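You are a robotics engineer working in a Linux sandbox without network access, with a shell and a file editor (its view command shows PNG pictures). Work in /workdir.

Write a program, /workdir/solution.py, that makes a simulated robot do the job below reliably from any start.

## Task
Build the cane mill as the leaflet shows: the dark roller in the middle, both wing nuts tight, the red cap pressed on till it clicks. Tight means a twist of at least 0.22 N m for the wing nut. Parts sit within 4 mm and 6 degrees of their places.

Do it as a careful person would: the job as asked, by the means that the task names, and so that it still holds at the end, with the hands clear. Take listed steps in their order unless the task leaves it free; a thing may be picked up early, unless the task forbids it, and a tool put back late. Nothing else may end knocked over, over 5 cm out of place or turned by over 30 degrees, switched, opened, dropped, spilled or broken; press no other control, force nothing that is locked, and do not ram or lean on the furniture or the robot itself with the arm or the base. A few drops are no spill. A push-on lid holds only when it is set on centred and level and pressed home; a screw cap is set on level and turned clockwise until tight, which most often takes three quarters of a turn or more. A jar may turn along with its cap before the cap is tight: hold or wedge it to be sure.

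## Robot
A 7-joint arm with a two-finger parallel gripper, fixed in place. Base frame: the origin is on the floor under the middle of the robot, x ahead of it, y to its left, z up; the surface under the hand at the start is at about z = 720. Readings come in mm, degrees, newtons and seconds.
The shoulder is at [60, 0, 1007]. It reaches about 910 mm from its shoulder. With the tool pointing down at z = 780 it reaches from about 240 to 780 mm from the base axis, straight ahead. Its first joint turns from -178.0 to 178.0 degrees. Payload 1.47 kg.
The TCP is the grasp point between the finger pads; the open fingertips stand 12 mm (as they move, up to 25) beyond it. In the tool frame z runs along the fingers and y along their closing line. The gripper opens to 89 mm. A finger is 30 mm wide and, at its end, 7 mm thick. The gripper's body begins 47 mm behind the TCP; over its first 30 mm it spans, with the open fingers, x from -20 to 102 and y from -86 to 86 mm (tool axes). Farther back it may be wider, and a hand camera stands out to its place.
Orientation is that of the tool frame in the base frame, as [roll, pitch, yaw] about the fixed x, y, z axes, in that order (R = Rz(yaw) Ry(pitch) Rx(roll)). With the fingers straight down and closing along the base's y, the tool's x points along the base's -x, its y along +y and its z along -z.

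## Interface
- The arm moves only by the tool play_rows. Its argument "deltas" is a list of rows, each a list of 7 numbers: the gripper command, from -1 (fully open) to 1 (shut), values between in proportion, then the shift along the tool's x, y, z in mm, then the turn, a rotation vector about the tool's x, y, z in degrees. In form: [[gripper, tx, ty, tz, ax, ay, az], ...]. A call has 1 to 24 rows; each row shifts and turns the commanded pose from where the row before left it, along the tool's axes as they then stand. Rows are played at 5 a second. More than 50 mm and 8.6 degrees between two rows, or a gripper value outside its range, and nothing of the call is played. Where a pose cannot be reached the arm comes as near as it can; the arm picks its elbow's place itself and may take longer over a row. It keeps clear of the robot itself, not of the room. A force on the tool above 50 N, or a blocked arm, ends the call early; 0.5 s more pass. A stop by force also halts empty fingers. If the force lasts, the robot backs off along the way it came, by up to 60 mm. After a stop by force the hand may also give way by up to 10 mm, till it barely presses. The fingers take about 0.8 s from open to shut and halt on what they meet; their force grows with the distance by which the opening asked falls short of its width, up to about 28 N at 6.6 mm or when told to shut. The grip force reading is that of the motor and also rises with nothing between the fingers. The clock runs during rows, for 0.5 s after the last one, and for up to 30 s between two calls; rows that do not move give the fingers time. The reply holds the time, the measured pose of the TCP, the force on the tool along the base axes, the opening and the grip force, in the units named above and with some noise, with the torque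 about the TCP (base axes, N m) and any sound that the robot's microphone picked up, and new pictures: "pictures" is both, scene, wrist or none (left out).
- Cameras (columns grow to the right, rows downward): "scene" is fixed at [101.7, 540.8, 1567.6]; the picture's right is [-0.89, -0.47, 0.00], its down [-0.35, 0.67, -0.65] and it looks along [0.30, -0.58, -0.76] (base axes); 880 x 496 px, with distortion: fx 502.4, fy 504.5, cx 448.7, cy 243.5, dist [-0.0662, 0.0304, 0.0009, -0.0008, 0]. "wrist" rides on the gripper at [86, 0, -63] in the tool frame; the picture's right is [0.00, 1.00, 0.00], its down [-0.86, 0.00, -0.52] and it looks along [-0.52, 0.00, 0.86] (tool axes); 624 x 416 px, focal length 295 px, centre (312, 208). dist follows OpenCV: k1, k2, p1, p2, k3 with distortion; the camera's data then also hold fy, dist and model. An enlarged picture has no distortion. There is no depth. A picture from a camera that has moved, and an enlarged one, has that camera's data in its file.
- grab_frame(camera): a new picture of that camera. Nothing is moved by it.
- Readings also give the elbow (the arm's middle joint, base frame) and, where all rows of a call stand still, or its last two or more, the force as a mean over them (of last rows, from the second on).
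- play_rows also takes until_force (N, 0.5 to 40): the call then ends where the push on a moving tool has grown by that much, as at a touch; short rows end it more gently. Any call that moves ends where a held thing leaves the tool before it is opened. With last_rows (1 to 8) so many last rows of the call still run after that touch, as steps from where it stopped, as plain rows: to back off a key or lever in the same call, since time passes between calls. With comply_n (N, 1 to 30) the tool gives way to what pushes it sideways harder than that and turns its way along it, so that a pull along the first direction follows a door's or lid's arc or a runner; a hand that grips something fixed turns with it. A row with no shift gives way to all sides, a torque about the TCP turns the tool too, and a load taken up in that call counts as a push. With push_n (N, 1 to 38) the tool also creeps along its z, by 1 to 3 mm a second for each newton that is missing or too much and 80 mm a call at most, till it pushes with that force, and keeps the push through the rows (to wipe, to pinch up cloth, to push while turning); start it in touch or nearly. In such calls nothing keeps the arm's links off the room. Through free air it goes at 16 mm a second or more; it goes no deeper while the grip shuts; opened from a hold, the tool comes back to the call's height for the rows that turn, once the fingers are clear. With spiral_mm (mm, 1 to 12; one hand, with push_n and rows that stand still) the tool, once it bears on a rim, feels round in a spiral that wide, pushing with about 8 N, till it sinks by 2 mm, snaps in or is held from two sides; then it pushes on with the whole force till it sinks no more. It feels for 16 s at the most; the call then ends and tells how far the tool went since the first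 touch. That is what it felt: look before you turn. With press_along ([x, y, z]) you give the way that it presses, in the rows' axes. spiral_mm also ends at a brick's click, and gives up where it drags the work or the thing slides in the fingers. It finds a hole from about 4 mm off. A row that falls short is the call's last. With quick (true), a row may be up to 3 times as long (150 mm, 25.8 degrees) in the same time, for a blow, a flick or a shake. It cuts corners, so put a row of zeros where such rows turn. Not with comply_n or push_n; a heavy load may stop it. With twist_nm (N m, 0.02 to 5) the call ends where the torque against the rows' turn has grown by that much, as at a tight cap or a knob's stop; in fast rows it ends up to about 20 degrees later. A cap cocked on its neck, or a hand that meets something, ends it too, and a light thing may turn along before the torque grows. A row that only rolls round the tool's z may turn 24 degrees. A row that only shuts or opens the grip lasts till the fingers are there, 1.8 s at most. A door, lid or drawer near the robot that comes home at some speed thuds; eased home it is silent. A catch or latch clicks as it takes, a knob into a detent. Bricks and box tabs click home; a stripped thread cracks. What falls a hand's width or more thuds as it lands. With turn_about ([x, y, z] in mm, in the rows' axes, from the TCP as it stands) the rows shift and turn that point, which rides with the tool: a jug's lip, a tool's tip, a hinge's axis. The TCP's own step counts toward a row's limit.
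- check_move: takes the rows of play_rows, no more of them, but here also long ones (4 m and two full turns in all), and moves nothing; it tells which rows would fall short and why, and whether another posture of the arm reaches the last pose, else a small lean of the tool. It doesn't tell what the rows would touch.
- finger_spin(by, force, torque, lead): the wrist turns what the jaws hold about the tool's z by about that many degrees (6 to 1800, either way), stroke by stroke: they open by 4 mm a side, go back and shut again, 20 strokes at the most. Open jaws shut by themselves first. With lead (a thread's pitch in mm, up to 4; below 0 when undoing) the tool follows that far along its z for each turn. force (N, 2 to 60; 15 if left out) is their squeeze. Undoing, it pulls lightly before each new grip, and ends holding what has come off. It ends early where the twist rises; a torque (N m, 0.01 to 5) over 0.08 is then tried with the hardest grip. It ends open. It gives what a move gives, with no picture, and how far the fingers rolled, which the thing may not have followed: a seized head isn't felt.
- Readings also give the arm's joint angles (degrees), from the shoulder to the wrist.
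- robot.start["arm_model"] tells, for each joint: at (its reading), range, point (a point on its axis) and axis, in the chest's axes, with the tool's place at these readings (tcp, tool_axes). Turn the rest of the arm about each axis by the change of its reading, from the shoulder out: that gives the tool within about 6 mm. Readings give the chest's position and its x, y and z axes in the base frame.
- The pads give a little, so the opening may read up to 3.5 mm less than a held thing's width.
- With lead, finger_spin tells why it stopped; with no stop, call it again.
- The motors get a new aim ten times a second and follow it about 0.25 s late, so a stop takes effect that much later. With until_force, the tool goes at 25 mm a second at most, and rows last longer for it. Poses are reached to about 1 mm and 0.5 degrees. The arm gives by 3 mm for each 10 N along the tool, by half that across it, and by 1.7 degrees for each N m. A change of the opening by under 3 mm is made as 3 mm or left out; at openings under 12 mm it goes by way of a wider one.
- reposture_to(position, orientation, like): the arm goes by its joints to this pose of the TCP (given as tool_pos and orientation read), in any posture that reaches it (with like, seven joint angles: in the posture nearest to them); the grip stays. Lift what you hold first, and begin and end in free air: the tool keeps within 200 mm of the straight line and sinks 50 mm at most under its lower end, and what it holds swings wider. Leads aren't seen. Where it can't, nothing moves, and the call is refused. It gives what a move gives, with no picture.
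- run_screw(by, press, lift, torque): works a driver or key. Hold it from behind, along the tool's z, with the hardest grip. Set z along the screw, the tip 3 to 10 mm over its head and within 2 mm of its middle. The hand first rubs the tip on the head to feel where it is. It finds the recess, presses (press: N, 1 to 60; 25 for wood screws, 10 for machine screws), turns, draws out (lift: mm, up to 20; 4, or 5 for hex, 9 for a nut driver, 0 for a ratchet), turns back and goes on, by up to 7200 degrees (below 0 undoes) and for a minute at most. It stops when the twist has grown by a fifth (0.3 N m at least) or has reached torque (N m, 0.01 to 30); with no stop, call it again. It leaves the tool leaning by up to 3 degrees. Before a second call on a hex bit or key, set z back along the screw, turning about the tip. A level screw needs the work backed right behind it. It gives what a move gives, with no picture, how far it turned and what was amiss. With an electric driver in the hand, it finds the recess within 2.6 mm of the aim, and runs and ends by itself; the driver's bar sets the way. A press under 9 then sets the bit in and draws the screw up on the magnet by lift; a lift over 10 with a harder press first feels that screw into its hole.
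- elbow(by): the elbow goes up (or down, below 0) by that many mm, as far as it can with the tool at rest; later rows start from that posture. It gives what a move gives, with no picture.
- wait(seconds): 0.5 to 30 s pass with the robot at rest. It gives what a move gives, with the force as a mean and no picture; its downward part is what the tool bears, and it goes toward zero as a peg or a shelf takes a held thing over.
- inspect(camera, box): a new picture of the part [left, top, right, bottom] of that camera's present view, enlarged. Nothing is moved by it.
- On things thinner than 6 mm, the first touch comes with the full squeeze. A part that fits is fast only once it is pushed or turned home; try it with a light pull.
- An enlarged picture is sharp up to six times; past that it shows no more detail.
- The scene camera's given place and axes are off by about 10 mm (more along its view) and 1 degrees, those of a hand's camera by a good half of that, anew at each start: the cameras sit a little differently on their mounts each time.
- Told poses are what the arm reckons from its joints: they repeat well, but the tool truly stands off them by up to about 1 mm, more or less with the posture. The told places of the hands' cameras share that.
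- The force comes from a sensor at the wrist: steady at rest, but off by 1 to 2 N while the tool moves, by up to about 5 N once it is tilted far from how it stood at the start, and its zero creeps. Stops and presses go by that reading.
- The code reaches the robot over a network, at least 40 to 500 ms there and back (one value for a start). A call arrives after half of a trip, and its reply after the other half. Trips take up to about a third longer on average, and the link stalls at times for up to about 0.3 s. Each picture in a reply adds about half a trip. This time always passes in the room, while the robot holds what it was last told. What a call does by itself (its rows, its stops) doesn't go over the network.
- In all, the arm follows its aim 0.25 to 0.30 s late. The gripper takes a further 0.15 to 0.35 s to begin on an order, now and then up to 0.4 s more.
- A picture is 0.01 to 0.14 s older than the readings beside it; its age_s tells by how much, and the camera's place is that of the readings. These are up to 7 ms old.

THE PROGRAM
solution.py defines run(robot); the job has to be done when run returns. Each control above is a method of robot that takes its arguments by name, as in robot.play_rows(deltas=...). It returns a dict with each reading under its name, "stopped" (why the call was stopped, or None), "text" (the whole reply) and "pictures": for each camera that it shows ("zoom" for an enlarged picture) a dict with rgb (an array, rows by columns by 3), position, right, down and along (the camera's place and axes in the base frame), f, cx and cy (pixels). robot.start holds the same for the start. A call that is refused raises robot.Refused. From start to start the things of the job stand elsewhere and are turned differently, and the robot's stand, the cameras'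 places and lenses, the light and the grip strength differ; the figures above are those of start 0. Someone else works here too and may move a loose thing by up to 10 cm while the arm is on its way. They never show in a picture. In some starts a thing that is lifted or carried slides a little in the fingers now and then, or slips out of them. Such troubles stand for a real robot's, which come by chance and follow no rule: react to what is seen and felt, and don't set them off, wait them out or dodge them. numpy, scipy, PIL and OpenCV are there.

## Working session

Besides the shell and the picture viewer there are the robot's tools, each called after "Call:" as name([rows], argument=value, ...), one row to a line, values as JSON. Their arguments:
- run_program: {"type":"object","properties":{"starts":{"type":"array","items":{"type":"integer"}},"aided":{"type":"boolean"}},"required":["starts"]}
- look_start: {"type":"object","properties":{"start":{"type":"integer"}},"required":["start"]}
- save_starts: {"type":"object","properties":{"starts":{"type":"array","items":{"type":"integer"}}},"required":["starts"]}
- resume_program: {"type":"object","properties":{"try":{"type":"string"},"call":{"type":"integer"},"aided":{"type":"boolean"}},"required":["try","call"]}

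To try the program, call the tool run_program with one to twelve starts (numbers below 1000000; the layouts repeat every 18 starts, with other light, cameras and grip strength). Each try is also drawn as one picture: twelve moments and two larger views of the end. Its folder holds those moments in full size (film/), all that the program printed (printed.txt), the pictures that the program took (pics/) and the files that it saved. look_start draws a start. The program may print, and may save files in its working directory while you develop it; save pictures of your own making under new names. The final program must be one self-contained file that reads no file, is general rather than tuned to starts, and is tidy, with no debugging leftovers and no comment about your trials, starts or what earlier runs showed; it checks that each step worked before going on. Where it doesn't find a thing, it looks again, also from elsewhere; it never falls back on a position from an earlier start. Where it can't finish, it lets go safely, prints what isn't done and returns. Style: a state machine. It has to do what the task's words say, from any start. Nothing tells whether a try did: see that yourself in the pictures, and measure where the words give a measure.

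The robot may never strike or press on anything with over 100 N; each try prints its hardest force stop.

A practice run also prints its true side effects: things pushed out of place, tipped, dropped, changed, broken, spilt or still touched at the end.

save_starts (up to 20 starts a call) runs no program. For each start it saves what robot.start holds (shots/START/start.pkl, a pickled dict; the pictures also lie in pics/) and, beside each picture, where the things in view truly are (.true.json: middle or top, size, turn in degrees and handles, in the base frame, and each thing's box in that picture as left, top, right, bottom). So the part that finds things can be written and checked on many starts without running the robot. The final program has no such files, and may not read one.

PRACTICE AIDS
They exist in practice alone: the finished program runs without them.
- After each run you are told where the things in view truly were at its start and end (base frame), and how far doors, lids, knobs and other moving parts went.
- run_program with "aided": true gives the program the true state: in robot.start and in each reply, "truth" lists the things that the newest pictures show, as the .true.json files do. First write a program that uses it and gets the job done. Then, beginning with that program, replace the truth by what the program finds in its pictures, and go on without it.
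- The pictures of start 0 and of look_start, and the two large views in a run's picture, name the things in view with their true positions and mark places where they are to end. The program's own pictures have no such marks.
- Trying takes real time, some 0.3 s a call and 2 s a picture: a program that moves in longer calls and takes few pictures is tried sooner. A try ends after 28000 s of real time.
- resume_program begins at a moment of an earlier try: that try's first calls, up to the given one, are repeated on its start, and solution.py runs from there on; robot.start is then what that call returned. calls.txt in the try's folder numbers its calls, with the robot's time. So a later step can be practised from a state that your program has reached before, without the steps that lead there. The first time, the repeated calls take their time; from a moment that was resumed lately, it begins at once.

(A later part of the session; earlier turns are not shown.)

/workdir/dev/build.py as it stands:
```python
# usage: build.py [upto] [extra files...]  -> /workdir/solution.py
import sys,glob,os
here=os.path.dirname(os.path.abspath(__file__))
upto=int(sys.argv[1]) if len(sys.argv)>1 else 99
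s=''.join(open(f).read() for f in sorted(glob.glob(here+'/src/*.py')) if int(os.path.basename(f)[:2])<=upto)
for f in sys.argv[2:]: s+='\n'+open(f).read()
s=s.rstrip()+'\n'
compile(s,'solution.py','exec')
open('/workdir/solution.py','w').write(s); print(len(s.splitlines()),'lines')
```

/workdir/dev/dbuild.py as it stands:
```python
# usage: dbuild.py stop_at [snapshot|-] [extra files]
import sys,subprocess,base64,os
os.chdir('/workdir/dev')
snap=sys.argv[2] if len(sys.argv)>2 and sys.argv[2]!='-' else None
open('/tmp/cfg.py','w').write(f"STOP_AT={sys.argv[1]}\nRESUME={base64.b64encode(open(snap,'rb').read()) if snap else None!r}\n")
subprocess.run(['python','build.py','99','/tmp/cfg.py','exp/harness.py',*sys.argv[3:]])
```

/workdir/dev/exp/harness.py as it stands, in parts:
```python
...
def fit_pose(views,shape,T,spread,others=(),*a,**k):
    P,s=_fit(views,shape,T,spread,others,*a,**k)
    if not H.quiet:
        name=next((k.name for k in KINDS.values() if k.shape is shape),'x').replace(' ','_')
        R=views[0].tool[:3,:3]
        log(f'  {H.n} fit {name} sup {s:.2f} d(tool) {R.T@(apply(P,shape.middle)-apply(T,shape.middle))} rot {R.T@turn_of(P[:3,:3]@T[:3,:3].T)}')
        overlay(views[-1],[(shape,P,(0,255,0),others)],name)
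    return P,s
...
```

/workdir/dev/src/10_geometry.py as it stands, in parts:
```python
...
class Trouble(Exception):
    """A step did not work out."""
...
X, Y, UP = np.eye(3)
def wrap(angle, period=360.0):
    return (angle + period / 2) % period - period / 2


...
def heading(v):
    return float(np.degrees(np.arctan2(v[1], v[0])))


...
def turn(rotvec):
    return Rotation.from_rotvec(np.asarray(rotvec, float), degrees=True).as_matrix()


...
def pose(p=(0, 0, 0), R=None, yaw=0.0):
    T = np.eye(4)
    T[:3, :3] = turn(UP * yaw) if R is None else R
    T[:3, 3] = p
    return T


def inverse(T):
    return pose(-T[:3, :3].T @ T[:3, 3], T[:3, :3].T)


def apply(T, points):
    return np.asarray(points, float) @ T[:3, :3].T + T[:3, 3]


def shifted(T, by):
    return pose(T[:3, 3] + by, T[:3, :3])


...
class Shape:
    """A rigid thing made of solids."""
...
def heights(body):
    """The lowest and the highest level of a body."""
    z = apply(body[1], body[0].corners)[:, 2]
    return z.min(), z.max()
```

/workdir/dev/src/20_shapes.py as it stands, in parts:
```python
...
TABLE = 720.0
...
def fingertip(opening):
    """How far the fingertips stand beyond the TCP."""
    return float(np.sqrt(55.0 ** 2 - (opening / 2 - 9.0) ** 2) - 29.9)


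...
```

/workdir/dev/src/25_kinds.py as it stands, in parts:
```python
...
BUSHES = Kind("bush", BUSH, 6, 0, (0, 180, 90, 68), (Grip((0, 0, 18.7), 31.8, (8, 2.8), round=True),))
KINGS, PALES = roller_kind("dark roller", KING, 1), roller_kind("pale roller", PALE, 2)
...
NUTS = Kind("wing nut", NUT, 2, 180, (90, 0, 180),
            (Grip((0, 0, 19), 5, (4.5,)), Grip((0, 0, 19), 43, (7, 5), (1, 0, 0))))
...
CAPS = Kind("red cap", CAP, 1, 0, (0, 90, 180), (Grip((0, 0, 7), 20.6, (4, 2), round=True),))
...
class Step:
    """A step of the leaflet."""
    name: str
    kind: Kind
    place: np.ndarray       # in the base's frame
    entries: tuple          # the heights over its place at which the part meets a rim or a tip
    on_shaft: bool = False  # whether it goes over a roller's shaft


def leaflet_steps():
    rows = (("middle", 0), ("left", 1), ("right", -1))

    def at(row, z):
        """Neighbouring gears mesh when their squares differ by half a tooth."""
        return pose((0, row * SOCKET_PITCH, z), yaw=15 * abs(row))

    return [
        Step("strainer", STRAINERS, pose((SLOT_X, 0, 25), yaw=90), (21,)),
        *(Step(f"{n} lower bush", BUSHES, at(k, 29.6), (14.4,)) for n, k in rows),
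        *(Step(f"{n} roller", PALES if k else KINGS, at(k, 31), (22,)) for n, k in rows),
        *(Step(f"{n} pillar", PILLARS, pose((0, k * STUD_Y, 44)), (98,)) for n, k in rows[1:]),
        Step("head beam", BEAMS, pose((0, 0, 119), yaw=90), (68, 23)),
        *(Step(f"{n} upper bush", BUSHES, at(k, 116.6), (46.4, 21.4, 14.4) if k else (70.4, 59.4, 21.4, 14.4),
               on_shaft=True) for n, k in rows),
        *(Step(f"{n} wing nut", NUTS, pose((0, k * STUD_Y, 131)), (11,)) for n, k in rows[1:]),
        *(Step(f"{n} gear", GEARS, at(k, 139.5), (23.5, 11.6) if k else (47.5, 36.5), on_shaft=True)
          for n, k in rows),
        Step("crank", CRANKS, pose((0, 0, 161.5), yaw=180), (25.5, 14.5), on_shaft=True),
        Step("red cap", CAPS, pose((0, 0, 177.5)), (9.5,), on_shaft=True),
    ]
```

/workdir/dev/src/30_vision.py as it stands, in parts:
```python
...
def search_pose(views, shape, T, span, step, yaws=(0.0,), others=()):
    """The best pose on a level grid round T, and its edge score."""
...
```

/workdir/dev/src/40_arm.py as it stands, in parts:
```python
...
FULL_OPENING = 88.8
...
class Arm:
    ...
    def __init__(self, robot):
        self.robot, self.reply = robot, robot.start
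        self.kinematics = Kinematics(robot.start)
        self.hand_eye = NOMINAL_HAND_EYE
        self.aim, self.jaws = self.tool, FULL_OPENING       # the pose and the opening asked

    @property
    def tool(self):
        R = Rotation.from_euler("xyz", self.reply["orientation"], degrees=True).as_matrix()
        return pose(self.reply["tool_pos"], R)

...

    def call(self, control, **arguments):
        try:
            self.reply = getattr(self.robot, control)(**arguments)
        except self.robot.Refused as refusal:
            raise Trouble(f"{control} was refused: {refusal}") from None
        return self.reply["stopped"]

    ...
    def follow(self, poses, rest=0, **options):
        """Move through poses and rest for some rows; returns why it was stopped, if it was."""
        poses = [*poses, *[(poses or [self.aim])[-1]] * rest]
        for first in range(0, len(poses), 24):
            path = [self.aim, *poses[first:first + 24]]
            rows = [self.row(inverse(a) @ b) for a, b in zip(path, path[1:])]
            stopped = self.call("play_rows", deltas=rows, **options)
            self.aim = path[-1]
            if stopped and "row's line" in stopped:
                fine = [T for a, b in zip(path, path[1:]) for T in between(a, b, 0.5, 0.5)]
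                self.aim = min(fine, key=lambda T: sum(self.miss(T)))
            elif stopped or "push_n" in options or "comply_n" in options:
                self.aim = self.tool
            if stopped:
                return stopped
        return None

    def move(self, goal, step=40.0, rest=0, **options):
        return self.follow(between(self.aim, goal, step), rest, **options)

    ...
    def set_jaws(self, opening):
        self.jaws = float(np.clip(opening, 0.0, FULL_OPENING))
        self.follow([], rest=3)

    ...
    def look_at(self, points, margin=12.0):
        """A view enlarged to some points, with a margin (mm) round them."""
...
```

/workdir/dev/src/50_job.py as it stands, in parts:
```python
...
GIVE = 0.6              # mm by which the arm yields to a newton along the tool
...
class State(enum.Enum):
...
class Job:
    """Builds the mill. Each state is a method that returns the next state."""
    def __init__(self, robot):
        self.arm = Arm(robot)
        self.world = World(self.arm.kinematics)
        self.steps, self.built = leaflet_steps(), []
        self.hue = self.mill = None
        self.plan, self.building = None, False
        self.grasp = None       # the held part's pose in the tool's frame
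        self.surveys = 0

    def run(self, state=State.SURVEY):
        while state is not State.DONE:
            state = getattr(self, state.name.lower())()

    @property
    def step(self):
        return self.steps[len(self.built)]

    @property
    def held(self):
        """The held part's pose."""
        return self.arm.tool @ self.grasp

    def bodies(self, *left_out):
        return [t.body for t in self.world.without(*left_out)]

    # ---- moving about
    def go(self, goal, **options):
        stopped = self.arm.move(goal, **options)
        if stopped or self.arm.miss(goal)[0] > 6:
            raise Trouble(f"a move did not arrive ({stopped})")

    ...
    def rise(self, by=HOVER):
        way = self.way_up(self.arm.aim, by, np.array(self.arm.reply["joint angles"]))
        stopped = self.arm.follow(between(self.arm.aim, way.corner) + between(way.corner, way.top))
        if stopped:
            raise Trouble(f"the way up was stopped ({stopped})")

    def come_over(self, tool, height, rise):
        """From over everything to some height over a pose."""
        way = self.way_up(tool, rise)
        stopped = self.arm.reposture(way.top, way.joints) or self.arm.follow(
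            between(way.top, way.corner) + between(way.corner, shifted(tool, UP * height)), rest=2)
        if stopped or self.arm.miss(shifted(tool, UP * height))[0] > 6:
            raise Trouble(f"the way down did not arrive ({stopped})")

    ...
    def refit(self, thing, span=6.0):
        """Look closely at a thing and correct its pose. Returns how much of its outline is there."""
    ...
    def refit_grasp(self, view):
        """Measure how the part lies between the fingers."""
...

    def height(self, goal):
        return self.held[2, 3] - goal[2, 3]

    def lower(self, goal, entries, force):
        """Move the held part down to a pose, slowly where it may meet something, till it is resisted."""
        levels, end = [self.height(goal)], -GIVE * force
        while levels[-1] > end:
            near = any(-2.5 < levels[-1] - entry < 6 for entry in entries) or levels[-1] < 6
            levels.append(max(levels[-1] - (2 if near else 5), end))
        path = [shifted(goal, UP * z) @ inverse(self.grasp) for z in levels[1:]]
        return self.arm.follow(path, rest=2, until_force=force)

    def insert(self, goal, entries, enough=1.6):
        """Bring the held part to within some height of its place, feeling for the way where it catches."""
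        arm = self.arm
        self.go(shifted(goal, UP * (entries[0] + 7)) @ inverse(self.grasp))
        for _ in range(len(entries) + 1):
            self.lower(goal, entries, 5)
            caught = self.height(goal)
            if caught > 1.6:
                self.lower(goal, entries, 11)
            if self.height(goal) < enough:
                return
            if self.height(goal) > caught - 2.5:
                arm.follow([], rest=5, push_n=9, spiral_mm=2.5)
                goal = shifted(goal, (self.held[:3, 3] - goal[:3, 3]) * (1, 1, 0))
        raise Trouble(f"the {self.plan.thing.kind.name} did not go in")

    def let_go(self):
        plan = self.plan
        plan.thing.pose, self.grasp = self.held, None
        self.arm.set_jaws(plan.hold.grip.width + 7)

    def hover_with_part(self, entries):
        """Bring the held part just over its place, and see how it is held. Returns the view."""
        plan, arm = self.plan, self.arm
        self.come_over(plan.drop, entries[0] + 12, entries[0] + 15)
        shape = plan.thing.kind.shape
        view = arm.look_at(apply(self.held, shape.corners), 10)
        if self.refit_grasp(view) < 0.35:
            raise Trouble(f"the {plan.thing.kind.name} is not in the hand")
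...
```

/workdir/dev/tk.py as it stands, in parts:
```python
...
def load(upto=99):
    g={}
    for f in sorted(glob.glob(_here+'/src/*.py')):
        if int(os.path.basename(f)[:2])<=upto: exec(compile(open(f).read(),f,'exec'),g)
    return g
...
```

```bash
cd /workdir/runs/020_start0; grep -E "^X|TROUBLE|REFUSED|fit|\] " log.txt | cut -c1-200; tail -12 log.txt | cut -c1-250
```

```text
84 [0s] CHOOSE middle lower bush
84 [4s] LOCATE middle lower bush
  85 t136 reposture_to -> at [407.5 152.8 968.8] F [-0.1 0. 0.] Mz 0.00 w 10.90 
  86 t139 rows 6r z118 -> at [408.1 152.8 850.6] e[0.3 0.3 0.] F [0.3 0.1 -0.3] Mz 0.00 w 88.80 
  87 fit bush sup 0.85 d(tool) [-0.2 -0.1 0.] rot [0. 0.1 0.1]
87 [12s] PICK middle lower bush
  88 t141 rows 3r z0 -> at [408.1 152.8 850.8] e[0.3 0.3 0.2] F [0. 0. 0.3] Mz 0.00 w 47.90 
  89 t142 rows 2r z50 -> at [408. 152.9 800.3] e[-0.6 0.3 -0.2] F [0.5 -0.2 0.3] Mz 0.01 w 47.90 
  90 t144 rows 6r z40 {uf: 8} -> at [408.4 152.9 760.8] e[-0.2 0.3 0.3] F [0.2 -0.2 0.1] Mz 0.01 w 47.90 
  91 t146 rows 3r z0 -> at [408.2 152.8 760.8] e[-0.4 0.2 0.3] F [0.3 -0.2 0.2] Mz 0.00 w 31.90 
  92 t148 rows 3r z-30 -> part [-173.1 232.5 29.9] yaw -152.6 tilt 0.2 e[-0.7 0.2 0.2] F [0.1 0. -0.4] Mz 0.00 w 31.90 
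  93 t150 rows 6r z-195 -> part [-172.2 232.6 225.7] yaw -152.6 tilt 0.2 e[0.2 0.3 0.7] F [0.1 0.5 -0.5] Mz 0.00 w 31.90 
93 [24s] SEAT middle lower bush
  94 t152 reposture_to -> part [-0.4 1.3 226.4] yaw 150.2 tilt 0.1 F [0.5 0.1 -0.3] Mz 0.00 w 31.90 
  95 t155 rows 8r z169 -> part [0.8 -0.2 56.5] yaw 150.2 tilt 0.1 e[0.9 -0.1 0.7] F [0.2 -0.1 -0.8] Mz 0.00 w 31.90 
  96 fit bush sup 0.90 d(tool) [-0.6 0.3 -0.3] rot [-0. -1. 0.4]
  97 t156 rows 1r z5 -> part [0.1 -0.8 51.2] yaw 150.2 tilt 0.1 e[0. -0.8 0.2] F [0.2 0. -0.5] Mz 0.00 w 31.90 
  98 t158 rows 12r z24 {uf: 5} -> part [0.3 -0.4 42.3] yaw 150.2 tilt 0.1 F [0.5 -0.1 0.3] Mz 0.02 w 31.90 @5: touch
  99 t159 rows 11r z19 {uf: 11} -> part [0.4 -0.7 42.1] yaw 150.2 tilt 0.1 F [0.6 -0.7 0.4] Mz -0.01 w 31.60 @3: touch
  100 t161 rows 3r z0 -> at [581.7 -79.5 802.5] e[0.1 -0.1 0.2] F [0.3 -0.3 0.1] Mz 0.00 w 39.20 
100 [44s] PRESS middle lower bush
  101 t162 rows 1r z-14 -> at [581. -79.2 816.1] e[-0.3 0.4 0.] F [0.1 -0.1 0.3] Mz 0.00 w 39.20 
  102 t164 rows 3r z0 -> at [581.1 -79.2 816.3] e[-0.2 0.4 0.2] F [0.2 0.1 0.3] Mz 0.00 w 17.90 
  103 t165 rows 9r z13 {uf: 3} -> at [581.8 -79.6 811.3] F [0.4 -0.2 0.3] Mz 0.01 w 17.90 @5: touch
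X touch tip [0.5 0.1 13.6] F [0.4 -0.1 0.3] M [3.2 5.5 1.] rot [0. -0.1 0.2] w 17.90
  104 t167 rows 6r z3 -> at [581.9 -79.7 811.2] e[1.3 -0.2 2.9] F [-0.7 0.6 5.2] Mz 0.01 w 17.90 
X fb tip [0.6 -0. 13.5] F [-0.8 0.5 5.2] M [5.3 4.9 1.] rot [0.1 -0.2 0.2] w 17.90
  105 t169 rows 6r z3 -> at [581.6 -79.6 811.1] e[1.9 -0.5 5.8] F [-0.8 0.3 9.5] Mz 0.01 w 17.90 
X fb tip [0.3 0. 13.4] F [-0.9 0.2 9.5] M [8.4 4.3 1.] rot [0.1 -0.5 0.2] w 17.90
  106 t171 rows 6r z3 -> at [581.4 -79.5 810.9] e[2.8 -0.6 8.6] F [-2.3 -0.2 14.4] Mz 0.01 w 18.50 
X fb tip [0.1 0.1 13.2] F [-2.2 -0.6 14.4] M [5.7 9. 1.] rot [0.1 -0.7 0.2] w 18.50
  107 t173 rows 6r z3 -> at [580.8 -79.7 807.9] e[3.3 -0.7 8.6] F [-0.5 0.3 12.4] Mz 0.01 w 17.90 
X fb tip [-0.5 -0.2 10.2] F [-0.5 0.2 12.4] M [-3.2 7.6 1.] rot [0. -0.7 0.2] w 17.90
  108 t175 rows 6r z3 -> at [580.9 -79.6 807.4] e[4.3 -0.9 11.1] F [-2.2 0.8 16.9] Mz 0.00 w 17.90 
X fb tip [-0.4 -0.1 9.7] F [-2.3 0.5 16.9] M [-2.6 10.7 0.] rot [0.1 -0.8 0.2] w 17.90
  109 t176 rows 6r z3 -> at [580.8 -79.5 807.2] e[5.2 -1.1 13.9] F [-2.3 0.6 20.8] Mz 0.00 w 18.50 
X fb tip [-0.5 -0. 9.5] F [-2.4 0.2 20.8] M [-0.4 16.1 0.] rot [0. -0.9 0.2] w 18.50
  110 t178 rows 6r z3 -> at [580.4 -79.3 805.2] e[6. -1.2 14.9] F [-0.9 0.1 21.6] Mz -0.01 w 18.50 
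X fb tip [-0.9 0.1 7.5] F [-1. -0.1 21.6] M [-2.2 7.8 -1.] rot [0. -1.3 0.2] w 18.50
  111 t180 rows 6r z3 -> at [580.4 -79.4 805.1] e[6.5 -1.4 17.8] F [-2.1 0.8 26.6] Mz 0.01 w 18.50 
X fb tip [-0.9 0. 7.4] F [-2.2 0.4 26.6] M [-3. 12.7 1.] rot [0.1 -1.4 0.2] w 18.50
  112 t182 rows 6r z3 -> at [580.3 -79.2 804.] e[7.5 -1.5 19.7] F [-1.4 0.4 27.6] Mz 0.00 w 18.50 
X fb tip [-1.1 0.2 6.3] F [-1.4 0.2 27.6] M [-3.7 4.5 0.] rot [0.1 -1.6 0.2] w 18.50
  113 t184 rows 6r z3 -> at [580.4 -79.2 800.5] e[8.4 -1.7 19.2] F [-1.4 0.2 27.8] Mz 0.00 w 18.50 
X fb tip [-1. 0.2 2.8] F [-1.4 0. 27.8] M [-1.3 1.8 0.] rot [0.1 -1.6 0.2] w 18.50
  114 t186 rows 6r z3 -> at [580.2 -79.5 799.7] e[8.9 -2.1 21.4] F [-0.7 -0.3 31.7] Mz 0.01 w 18.80 
X fb tip [-1.1 -0.1 2.] F [-0.7 -0.4 31.7] M [2.4 4.4 1.] rot [0. -1.8 0.1] w 18.80
  115 t189 rows 6r z3 -> at [580.3 -80.5 799.5] e[9.5 -3. 24.2] F [-2.5 -0.6 36.8] Mz 0.03 w 15.10 
X fb tip [-0.9 -1.1 1.8] F [-2.4 -1. 36.8] M [4. 40.1 3.] rot [0.1 -1.7 0.] w 15.10
  116 t191 rows 6r z3 -> at [580.3 -80.6 799.4] e[10.7 -2.9 27.1] F [-2.2 0.1 39.9] Mz 0.02 w 16.50 
X fb tip [-0.8 -1.2 1.7] F [-2.2 -0.2 39.9] M [11.5 44.2 2.] rot [0.1 -1.5 0.] w 16.50
  117 t193 rows 6r z3 -> at [580.3 -80.7 799.4] e[11.8 -3. 30.1] F [-3.4 0.7 44.7] Mz 0.02 w 16.80 
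X fb tip [-0.8 -1.3 1.7] F [-3.4 0.2 44.7] M [12.9 54.6 2.] rot [0.1 -1.5 0.] w 16.80
  118 t195 rows 7r z-27 -> at [572. -80.1 799.4] F [-0.5 -0.1 1.2] Mz 0.01 w 18.80 @7: the held thing left the tool
118 [101s] CHECK middle lower bush
  119 t196 rows 2r z-29 -> at [572.5 -79.7 828.5] e[0.5 0.4 -0.3] F [0.2 0. -0.1] Mz 0.00 w 18.80 
  120 fit bush sup 0.90 d(tool) [-0. -0.1 -0.3] rot [0.1 -0.2 -0.3]
  121 t198 rows 5r z-141 -> at [571.9 -80.4 969.6] e[-0.1 -0.3 -0.] F [0.3 -0.1 0.1] Mz -0.01 w 18.80 
121 [104s] CHOOSE left lower bush
121 [106s] LOCATE left lower bush
  122 t202 reposture_to -> at [346.5 185. 969.5] F [0.5 0. 0.1] Mz 0.00 w 18.80 
  123 t205 rows 6r z118 -> at [347.7 185.2 850.5] e[0. 0.4 -0.1] F [0.3 0.1 -0.3] Mz 0.01 w 88.80 
  124 fit bush sup 0.86 d(tool) [0. 0.2 -0.] rot [0. 0. 0.4]
124 [112s] PICK left lower bush
  125 t207 rows 3r z0 -> at [347.7 185.2 850.6] e[0. 0.4 0.] F [-0.1 -0.1 0.1] Mz 0.01 w 47.90 
  126 t208 rows 2r z50 -> at [347.8 185.3 800.6] e[-0. -0.4 0.] F [0.5 0. 0.] Mz 0.00 w 47.90 
  127 t210 rows 6r z40 {uf: 8} -> at [348.3 185.7 760.5] e[0.5 0. -0.1] F [0.3 -0.1 0.] Mz 0.01 w 47.90 
  128 t212 rows 3r z0 -> at [348.3 185.7 760.6] e[0.5 0. 0.] F [0.2 -0.1 -0.] Mz 0.01 w 30.50 
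  129 t214 rows 3r z-30 -> part [-233.9 264.9 30.4] yaw -149.3 tilt 0.1 e[-0.3 -0.3 0.3] F [0.4 -0.1 -0.8] Mz 0.01 w 30.50 
  130 t216 rows 6r z-195 -> part [-233.7 264.7 225.3] yaw -149.3 tilt 0.1 e[-0. -0.4 0.3] F [0.1 0. -0.8] Mz 0.00 w 30.50 
130 [124s] SEAT left lower bush
  131 t218 reposture_to -> part [-0.8 53.1 224.9] yaw 120.3 tilt 0.2 F [-0.1 0.1 -0.7] Mz 0.00 w 30.50 
  132 t221 rows 8r z169 -> part [-0.2 51.8 56.7] yaw 120.3 tilt 0.2 e[-0.1 0.3 0.6] F [0.3 0.1 -1.] Mz 0.00 w 30.50 
  133 fit bush sup 0.89 d(tool) [-0.5 0.2 -0.2] rot [0.1 -0.9 -0.3]
  134 t223 rows 1r z5 -> part [-0.2 51.1 50.9] yaw 120.0 tilt 0.2 e[-0.1 0.1 -0.1] F [0.3 0.2 -0.6] Mz 0.00 w 30.50 
  135 t225 rows 12r z24 {uf: 5} -> part [0.7 50.1 30.1] yaw 119.8 tilt 0.1 F [0.4 -1.4 -0.4] Mz -0.13 w 29.70 @10: touch
  136 t227 rows 3r z0 -> at [581.8 -28.7 790.8] e[0. 0.2 0.5] F [0.3 -0.5 -0.2] Mz 0.01 w 39.20 
136 [141s] PRESS left lower bush
  137 t228 rows 2r z-26 -> at [581.4 -28.9 816.5] e[0.1 -0.3 0.4] F [0. 0.2 -0.2] Mz 0.00 w 39.20 
  138 t230 rows 3r z0 -> at [581.4 -28.9 816.5] e[0.1 -0.3 0.4] F [0.1 0.2 -0.1] Mz 0.00 w 17.90 
  139 t232 rows 9r z13 {uf: 3} -> at [581.6 -28.7 803.7] e[0.3 -0.1 1.] F [0.3 0.1 0.] Mz 0.00 w 17.90 
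X touch tip [0.3 -0.1 6.] F [0.3 0.1 0.] M [-1.2 3.9 0.] rot [-0.1 0.1 -0.2] w 17.90
  140 t236 rows 12r z0 {push_n: 15, comply_n: 2} -> at [582.2 -28.4 799.1] F [-2.3 0.5 13.] Mz 0.02 w 18.50 
X push15 tip [0.9 0.2 1.4] F [-2.4 0.4 13.] M [7.4 11.4 2.] rot [0.3 0.2 -0.1] w 18.50
  141 t239 rows 12r z0 {push_n: 22, comply_n: 2} -> at [583.9 -27.6 797.8] F [-0.4 1.1 20.6] Mz -0.04 w 22.10 
X push22 tip [2.6 1.1 0.1] F [-0.5 1. 20.6] M [4.6 7.3 -4.] rot [0.7 0.3 0.] w 22.10
  142 t243 rows 12r z0 {push_n: 30, comply_n: 2} -> at [583.9 -27.8 798.5] F [-1.4 0.7 30.4] Mz -0.03 w 13.70 
X push30 tip [2.6 0.9 0.8] F [-1.5 0.7 30.4] M [-9.9 15.5 -3.] rot [0.8 0.4 0.] w 13.70
  143 t246 rows 12r z0 {push_n: 38, comply_n: 2} -> at [583.6 -28. 798.2] F [-0.6 0.3 37.5] Mz 0.01 w 16.00 
X push38 tip [2.3 0.7 0.5] F [-0.7 0.3 37.5] M [7.7 6.4 1.] rot [0.8 0.1 0.] w 16.00
  144 t248 rows 3r z-10 -> at [580.4 -29.5 799.3] F [-1. -0.2 2.5] Mz 0.00 w 17.90 @3: the held thing left the tool
  145 t249 rows 1r z-40 -> at [580.5 -29. 838.4] e[0.1 0.5 -0.9] F [-0.1 0. -0.1] Mz 0.00 w 17.90 
145 [181s] CHECK left lower bush
  146 t250 rows 2r z-29 -> at [580.9 -29.2 867.7] e[0.4 -0.2 -0.1] F [0.1 0. -0.3] Mz 0.00 w 17.90 
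  147 fit bush sup 0.86 d(tool) [0.5 -0.2 -0.2] rot [-0. -0.1 0.3]
  148 t252 rows 4r z-101 -> at [581.2 -29.6 970.] e[0.7 -0.6 0.9] F [0.3 0.3 -0.2] Mz 0.00 w 17.90 
148 [185s] CHOOSE right lower bush
148 [187s] LOCATE right lower bush
  149 t255 reposture_to -> at [491. 115.9 968.8] F [-0.3 -0.2 0.] Mz 0.00 w 17.90 
  150 t258 rows 6r z118 -> at [491.9 115.6 850.7] e[0.4 -0.5 0.1] F [0.5 0.1 -0.5] Mz 0.00 w 88.80 
  151 fit bush sup 0.86 d(tool) [0.5 0.3 -0.] rot [-0. 0.1 1.1]
151 [194s] PICK right lower bush
  152 t260 rows 3r z0 -> at [491.9 115.7 850.8] e[0.4 -0.4 0.2] F [0.2 -0. -0.2] Mz 0.00 w 48.40 
  153 t261 rows 2r z50 -> at [492.4 115.4 800.8] e[0.3 -0.6 0.2] F [0.2 0.1 0.3] Mz 0.00 w 48.40 
  154 t264 rows 6r z40 {uf: 8} -> at [491.9 116. 760.6] e[-0.2 0. 0.] F [0.3 0. 0.] Mz 0.00 w 48.40 
  155 t266 rows 3r z0 -> at [491.8 116. 760.7] e[-0.3 0. 0.1] F [0.2 -0. 0.1] Mz 0.00 w 31.60 
  156 t267 rows 3r z-30 -> part [-88.7 195.6 30.6] yaw -160.7 tilt 0.1 e[0.3 -0.1 0.6] F [0. 0. -1.] Mz 0.00 w 31.60 
  157 t269 rows 6r z-195 -> part [-89.3 195.9 161.5] yaw -160.7 tilt 0.1 F [0.4 -0.2 -0.4] Mz 0.01 w 0.00 @4: the held thing left the tool
157 TROUBLE in pick: the way up was stopped (stopped in row 4: the held thing left the tool; the commanded pose is now the measured one)
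  149 t255 reposture_to -> at [491. 115.9 968.8] F [-0.3 -0.2 0.] Mz 0.00 w 17.90 
  150 t258 rows 6r z118 -> at [491.9 115.6 850.7] e[0.4 -0.5 0.1] F [0.5 0.1 -0.5] Mz 0.00 w 88.80 
  151 fit bush sup 0.86 d(tool) [0.5 0.3 -0.] rot [-0. 0.1 1.1]
151 [194s] PICK right lower bush
  152 t260 rows 3r z0 -> at [491.9 115.7 850.8] e[0.4 -0.4 0.2] F [0.2 -0. -0.2] Mz 0.00 w 48.40 
  153 t261 rows 2r z50 -> at [492.4 115.4 800.8] e[0.3 -0.6 0.2] F [0.2 0.1 0.3] Mz 0.00 w 48.40 
  154 t264 rows 6r z40 {uf: 8} -> at [491.9 116. 760.6] e[-0.2 0. 0.] F [0.3 0. 0.] Mz 0.00 w 48.40 
  155 t266 rows 3r z0 -> at [491.8 116. 760.7] e[-0.3 0. 0.1] F [0.2 -0. 0.1] Mz 0.00 w 31.60 
  156 t267 rows 3r z-30 -> part [-88.7 195.6 30.6] yaw -160.7 tilt 0.1 e[0.3 -0.1 0.6] F [0. 0. -1.] Mz 0.00 w 31.60 
  157 t269 rows 6r z-195 -> part [-89.3 195.9 161.5] yaw -160.7 tilt 0.1 F [0.4 -0.2 -0.4] Mz 0.01 w 0.00 @4: the held thing left the tool
157 TROUBLE in pick: the way up was stopped (stopped in row 4: the held thing left the tool; the commanded pose is now the measured one)
```

View /workdir/runs/020_start0/film.png

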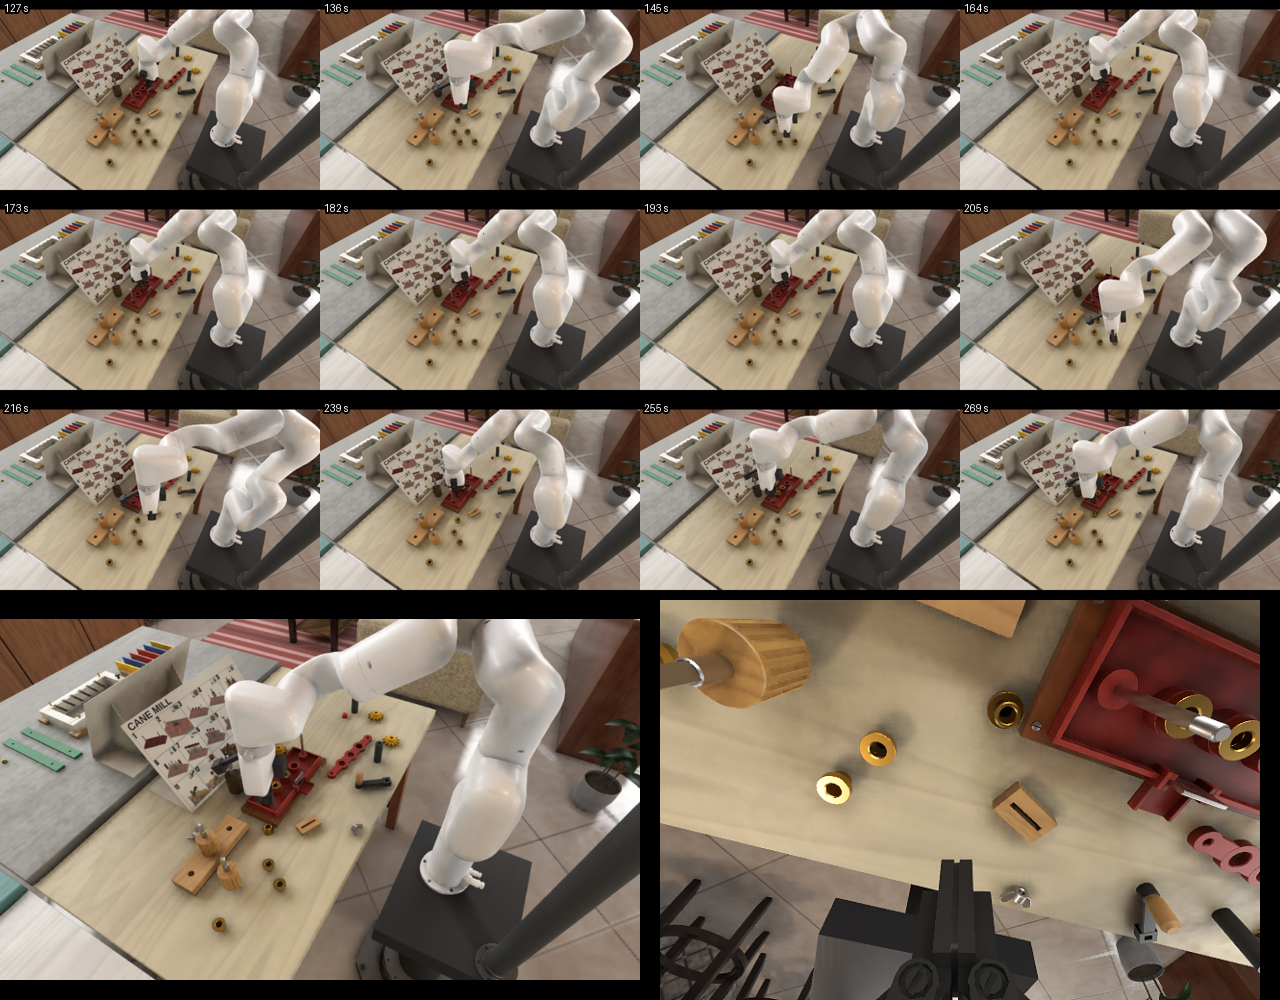

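```bash
cd /workdir; python -c "
import pickle
d=pickle.load(open('shots/0/start.pkl','rb')); print(d['arm_model']['range']); print(d.keys())"; cat runs/020_start0/stops.txt | cut -c1-300 | sort -k2 | uniq -f1 | head; tail -3 runs/020_start0/calls.txt; cat dev/tk.py | head -40
```

```text
[[-175.0, 175.0], [-116.0, 118.0], [-175.0, 175.0], [-3.0, 181.0], [-175.0, 175.0], [-95.0, 178.0], [-175.0, 175.0]]
dict_keys(['stopped', 'text', 'clock', 'tool_pos', 'orientation', 'contact_force', 'wrist_torque', 'width', 'grip_force', 'joint angles', 'elbow', 'chest position', 'chest axes', 'pictures', 'arm_model'])
135 stopped in row 10: the force on the tool changed by as much as was asked; the commanded pose now lies on the row's line, as far along as the tool got
99 stopped in row 3: the force on the tool changed by as much as was asked; the commanded pose now lies on the row's line, as far along as the tool got
144 stopped in row 3: the held thing left the tool; the commanded pose is now the measured one
157 stopped in row 4: the held thing left the tool; the commanded pose is now the measured one
103 stopped in row 5: the force on the tool changed by as much as was asked; the commanded pose now lies on the row's line, as far along as the tool got
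118 stopped in row 7: the held thing left the tool; the commanded pose is now the measured one
155 266.0 s play_rows
156 267.3 s play_rows
157 268.6 s play_rows
# dev toolkit: loads the source pieces
import glob,os,pickle,sys,time
_here=os.path.dirname(os.path.abspath(__file__))
def load(upto=99):
    g={}
    for f in sorted(glob.glob(_here+'/src/*.py')):
        if int(os.path.basename(f)[:2])<=upto: exec(compile(open(f).read(),f,'exec'),g)
    return g
def draw(g,view,items,up=1,others=(),col=(0,255,0)):
    import numpy as np,cv2
    im=view.rgb.copy()
    if up!=1: im=cv2.resize(im,None,fx=up,fy=up,interpolation=cv2.INTER_CUBIC)
    for sh,T in items:
        p,d=view.outline(sh,T,[o for o in others if o[0] is not sh],most=100000)
        for u in (view.project(g['apply'](T,p))+.5)*up-.5:
            cv2.circle(im,(int(round(u[0]*16)),int(round(u[1]*16))),10,col,-1,cv2.LINE_AA,4)
    return im
def mont(ims,cols=3,out='/tmp/a.png',labels=None):
    from PIL import Image,ImageDraw
    w=max(i.shape[1] for i in ims);h=max(i.shape[0] for i in ims)
    W=Image.new('RGB',(w*cols,h*((len(ims)+cols-1)//cols)))
    for j,i in enumerate(ims):
        im=Image.fromarray(i)
        if labels: ImageDraw.Draw(im).text((3,3),str(labels[j]),fill=(0,255,255))
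        W.paste(im,((j%cols)*w,(j//cols)*h))
    W.save(out)
def pics(g,run,he=None,opening=88.8):
    import json,numpy as np
    from PIL import Image
    out={}
    for f in sorted(glob.glob(f'/workdir/runs/{run}/pics/*.png')):
        if 'scene' in f: continue
        j=json.load(open(f[:-4]+'.json')); j['rgb']=np.array(Image.open(f).convert('RGB'))
        out[os.path.basename(f)[:-4]]=g['View'](j,g['NOMINAL_HAND_EYE'] if he is None else he,opening)
    return out
```

```bash
cd /workdir/dev; python - <<'EOF'
import re
p='src/25_kinds.py'; s=open(p).read()
s=s.replace('''    on_shaft: bool = False  # whether it goes over a roller's shaft
''','''    caught: float = 0.0     # if it goes over a roller's shaft: the height at which it guides that shaft
''')
s=s.replace('''(70.4, 59.4, 21.4, 14.4),
               on_shaft=True) for n, k in rows),''','''(70.4, 59.4, 21.4, 14.4), 30)
          for n, k in rows),''')
s=s.replace('''(23.5, 11.6) if k else (47.5, 36.5), on_shaft=True)
          for n, k in rows),''','''(23.5, 11.6) if k else (47.5, 36.5), 15)
          for n, k in rows),''')
s=s.replace('''(25.5, 14.5), on_shaft=True),''','''(25.5, 14.5), 5),''').replace('''(9.5,), on_shaft=True),''','''(9.5,)),''')
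open(p,'w').write(s)

p='src/40_arm.py'; s=open(p).read()
s=s.replace('''        self.aim, self.jaws = self.tool, FULL_OPENING       # the pose and the opening asked
''','''        self.aim, self.jaws = self.tool, FULL_OPENING       # the pose and the opening asked
        self.adrift = False     # whether the robot has changed the aim by itself, to keep a push
''')
s=s.replace('''            elif stopped or "push_n" in options or "comply_n" in options:
                self.aim = self.tool
            if stopped:''','''            elif stopped or "push_n" in options:
                self.aim, self.adrift = self.tool, not stopped
            elif self.adrift and np.linalg.norm(self.force) < 2:
                self.aim, self.adrift = self.tool, False
            if stopped:''')
s=s.replace('''    def call(self, control''','''    @property
    def joints(self):
        return np.array(self.reply["joint angles"])

    def call(self, control''')
open(p,'w').write(s)

p='src/50_job.py'; s=open(p).read()
a=s.index('    def height(self, goal):'); 
s=s[:a]+'''    def height(self, goal):
        return self.held[2, 3] - goal[2, 3]

    def carry_to(self, T, **options):
        return self.arm.move(T @ inverse(self.grasp), **options)

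    def lower(self, goal, entries, force, down_to):
        """Move the held part down over a pose, slowly where it may meet something, till it is resisted."""
        levels, end = [self.height(goal)], down_to or -GIVE * force
        while levels[-1] > end:
            near = any(-2.5 < levels[-1] - entry < 6 for entry in (*entries, 0))
            levels.append(max(levels[-1] - (2 if near or levels[-1] < 0 else 5), end))
        path = [shifted(goal, UP * z) @ inverse(self.grasp) for z in levels[1:]]
        return self.arm.follow(path, rest=2, until_force=force)

    def insert(self, goal, entries, down_to=0.0, enough=None):
        """Bring the held part down to some height over a pose, feeling for the way where it catches."""
        arm, enough = self.arm, enough or down_to + 1.6
        for _ in range(len(entries) + 1):
            self.lower(goal, entries, 5, down_to)
            stuck = self.height(goal)
            if stuck > enough:
                self.lower(goal, entries, 9, down_to)
            if self.height(goal) < enough:
                return
            if self.height(goal) > stuck - 2.5:
                arm.follow([], rest=5, push_n=9, spiral_mm=2.5)
                goal = shifted(goal, (self.held[:3, 3] - goal[:3, 3]) * (1, 1, 0))
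        raise Trouble(f"the {self.plan.thing.kind.name} did not go in")

    def let_go(self):
        plan = self.plan
        plan.thing.pose, self.grasp = self.held, None
        self.arm.set_jaws(plan.hold.grip.width + 7)

    def hover_with_part(self, entries):
        """Bring the held part just over its place, and see how it is held."""
        plan, arm = self.plan, self.arm
        self.come_over(plan.drop, entries[0] + 12, entries[0] + 15)
        shape = plan.thing.kind.shape
        view = arm.look_at(apply(self.held, shape.corners), 10)
        if self.refit_grasp(view) < 0.35:
            raise Trouble(f"the {plan.thing.kind.name} is not in the hand")

    def set_down(self):
        plan = self.plan
        goal = plan.drop @ inverse(plan.hold.tool)
        entries = (22,) if goal[2, 3] > TABLE + 4 and goal[2, 2] > 0.9 else (0,)
        self.hover_with_part(entries)
        self.carry_to(shifted(goal, UP * (entries[0] + 7)))
        self.insert(goal, entries)
        self.let_go()
        self.go(shifted(self.arm.aim, UP * 30), step=10)
        self.rise(60)
        return State.CHOOSE

    def on_shaft(self, goal):
        """Look at the roller under the held part. Returns the part's place on the roller as that stands."""
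        roller = min((t for t in self.built if t.kind in (KINGS, PALES)),
                     key=lambda t: np.linalg.norm(t.pose[:2, 3] - goal[:2, 3]))
        shape, upright = roller.kind.shape, pose((*goal[:2, 3], roller.pose[2, 3]), goal[:3, :3])
        top = Shape(shape.solids[2:], 0.7)
        others = [*self.bodies(roller, self.plan.thing), (self.plan.thing.kind.shape, self.held)]
        views = [self.arm.look_at(apply(upright, shape.solids[3].corners), 12)]
        T, _ = search_pose(views, top, upright, 3.5, 0.5, np.arange(-45, 45, 3), others)
        T, support = fit_pose(views, top, T, (1.5, 1.5, 0.3, 0, 0, 5), others, reach=0.7)
        if support < 0.3:
            raise Trouble(f"the {roller.kind.name}'s shaft was not seen")
        spin = wrap(heading(T[:3, 0]) - heading(goal[:3, 0]), 90) * bool(self.plan.thing.kind.period)
        return pose((*T[:2, 3], goal[2, 3]), turn(UP * spin) @ goal[:3, :3])

    def seat(self):
        plan, step = self.plan, self.step
        goal = plan.drop @ inverse(plan.hold.tool)
        self.hover_with_part(step.entries)
        first = self.on_shaft(goal) if step.caught else goal
        self.carry_to(shifted(first, UP * (step.entries[0] + 7)))
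        if step.kind is NUTS:
            return State.TIGHTEN
        if step.caught:
            self.insert(first, step.entries, step.caught)
            self.carry_to(shifted(goal, UP * step.caught), step=1, rest=1)
        tight = step.kind in (BUSHES, CAPS)
        self.insert(goal, step.entries, enough=step.entries[-1] - 0.7 if tight else None)
        proud = self.height(goal) > 1.6 or step.kind is CAPS
        self.let_go()
        plan.thing.pose, plan.thing.built_in = goal, True
        return State.PRESS if proud else State.CHECK

    def press(self):
        """Press a tight bush or the cap home with the fingertips."""
        arm, thing = self.arm, self.plan.thing
        opening = 18.0 if thing.kind is BUSHES else 0.0
        home = pose((*thing.pose[:2, 3], heights(thing.body)[1] + fingertip(opening)), arm.aim[:3, :3])
        self.go(shifted(home, UP * (self.step.entries[-1] + 4)), step=15)
        arm.set_jaws(opening)
        arm.move(home, step=2, rest=2, until_force=3)
        for force in (15, 26, 38):
            arm.follow([], rest=12, push_n=force, comply_n=2)
            if arm.tool[2, 3] - home[2, 3] < 1.2:
                break
        pressed = arm.tool[2, 3] - home[2, 3] < 2.8
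        arm.move(shifted(arm.aim, UP * 30), step=4, rest=2)
        if not pressed:
            raise Trouble(f"the {thing.kind.name} could not be pressed home")
        return State.CHECK

    def check(self):
        thing = self.plan.thing
        self.go(shifted(self.arm.aim, UP * (self.step.entries[0] + 15)), step=20)
        self.refit(thing)
        self.built.append(thing)
        self.rise(10)
        return State.CHOOSE

    def recover(self):
        arm = self.arm
        if self.grasp is not None and arm.opening > self.plan.hold.grip.width - 3.5:
            raise SystemError("holding")
        self.grasp = None
        arm.move(shifted(arm.aim, UP * 50))
        return State.SURVEY


def run(robot):
    Job(robot).run()
'''
s=s.replace('''            state = getattr(self, state.name.lower())()
''','''            try:
                state = getattr(self, state.name.lower())()
            except Trouble:
                self.troubles += 1
                if self.troubles > 2:
                    raise
                state = State.RECOVER
''').replace("        self.surveys = 0\n","        self.surveys = self.troubles = 0\n").replace('np.array(self.arm.reply["joint angles"])','self.arm.joints')
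open(p,'w').write(s)
EOF
python dbuild.py 13 ../runs/020_start0/snap_148.pkl
```

```text
1746 lines
```

Call:
resume_program(try="020_start0", call=148)

```text
start 0: the program ran to its end; ended at 444 s after 83 calls; force stops 0; side effects: trio roller l is still touched; picture: runs/021_start0/film.png
truly, at the start (base frame, mm): pale roller middle [516.0, 271.0, 786.0], turned 123.0 degrees; brass bush middle [480.0, 371.0, 731.0], turned 58.0 degrees; brass bush middle [491.0, 115.0, 731.0], turned 29.0 degrees; brass bush middle [407.0, 152.0, 731.0], turned 77.0 degrees; black pillar middle [373.0, -313.0, 757.0], turned 19.0 degrees; brass bush middle [347.0, 184.0, 731.0], turned -88.0 degrees; brass bush middle [466.0, 187.0, 731.0], turned 78.0 degrees; brass bush middle [411.0, 220.0, 731.0], turned -63.0 degrees; dark king roller middle [695.0, 15.0, 798.0], turned -158.0 degrees; red head beam middle [459.0, -288.0, 726.0], turned -99.0 degrees; yellow gear middle [683.0, -197.0, 731.0], turned 127.0 degrees; yellow gear middle [366.0, -419.0, 731.0], turned -114.0 degrees; black pillar middle [552.0, -520.0, 757.0], turned -103.0 degrees; yellow gear middle [467.0, -525.0, 731.0], turned 37.0 degrees; mill crank middle [344.0, -206.0, 751.0], turned 36.0 degrees; juice strainer middle [440.0, 26.0, 744.0], turned -116.0 degrees
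truly, at the end (base frame, mm): pale roller middle [581.0, -29.0, 818.0], turned 16.0 degrees; brass bush middle [480.0, 371.0, 731.0], turned 58.0 degrees; brass bush middle [581.0, -131.0, 762.0], turned -50.0 degrees; brass bush middle [334.0, 251.0, 733.0], turned 75.0 degrees; black pillar middle [373.0, -313.0, 757.0], turned 19.0 degrees; brass bush middle [466.0, 187.0, 731.0], turned 78.0 degrees; brass bush middle [411.0, 225.0, 731.0], turned -77.0 degrees; dark king roller middle [580.0, -79.0, 824.0], turned -180.0 degrees; red head beam middle [459.0, -288.0, 726.0], turned -99.0 degrees; yellow gear middle [683.0, -197.0, 731.0], turned 127.0 degrees; yellow gear middle [366.0, -419.0, 731.0], turned -114.0 degrees; black pillar middle [552.0, -520.0, 757.0], turned -103.0 degrees; yellow gear middle [467.0, -525.0, 731.0], turned 37.0 degrees; mill crank middle [344.0, -206.0, 751.0], turned 36.0 degrees; juice strainer middle [531.0, -81.0, 765.0], turned 90.0 degrees; pale roller middle [580.0, -129.0, 819.0], turned -164.0 degrees
ENDED SystemError('holding')
built 6 calls 231 real 328s
```

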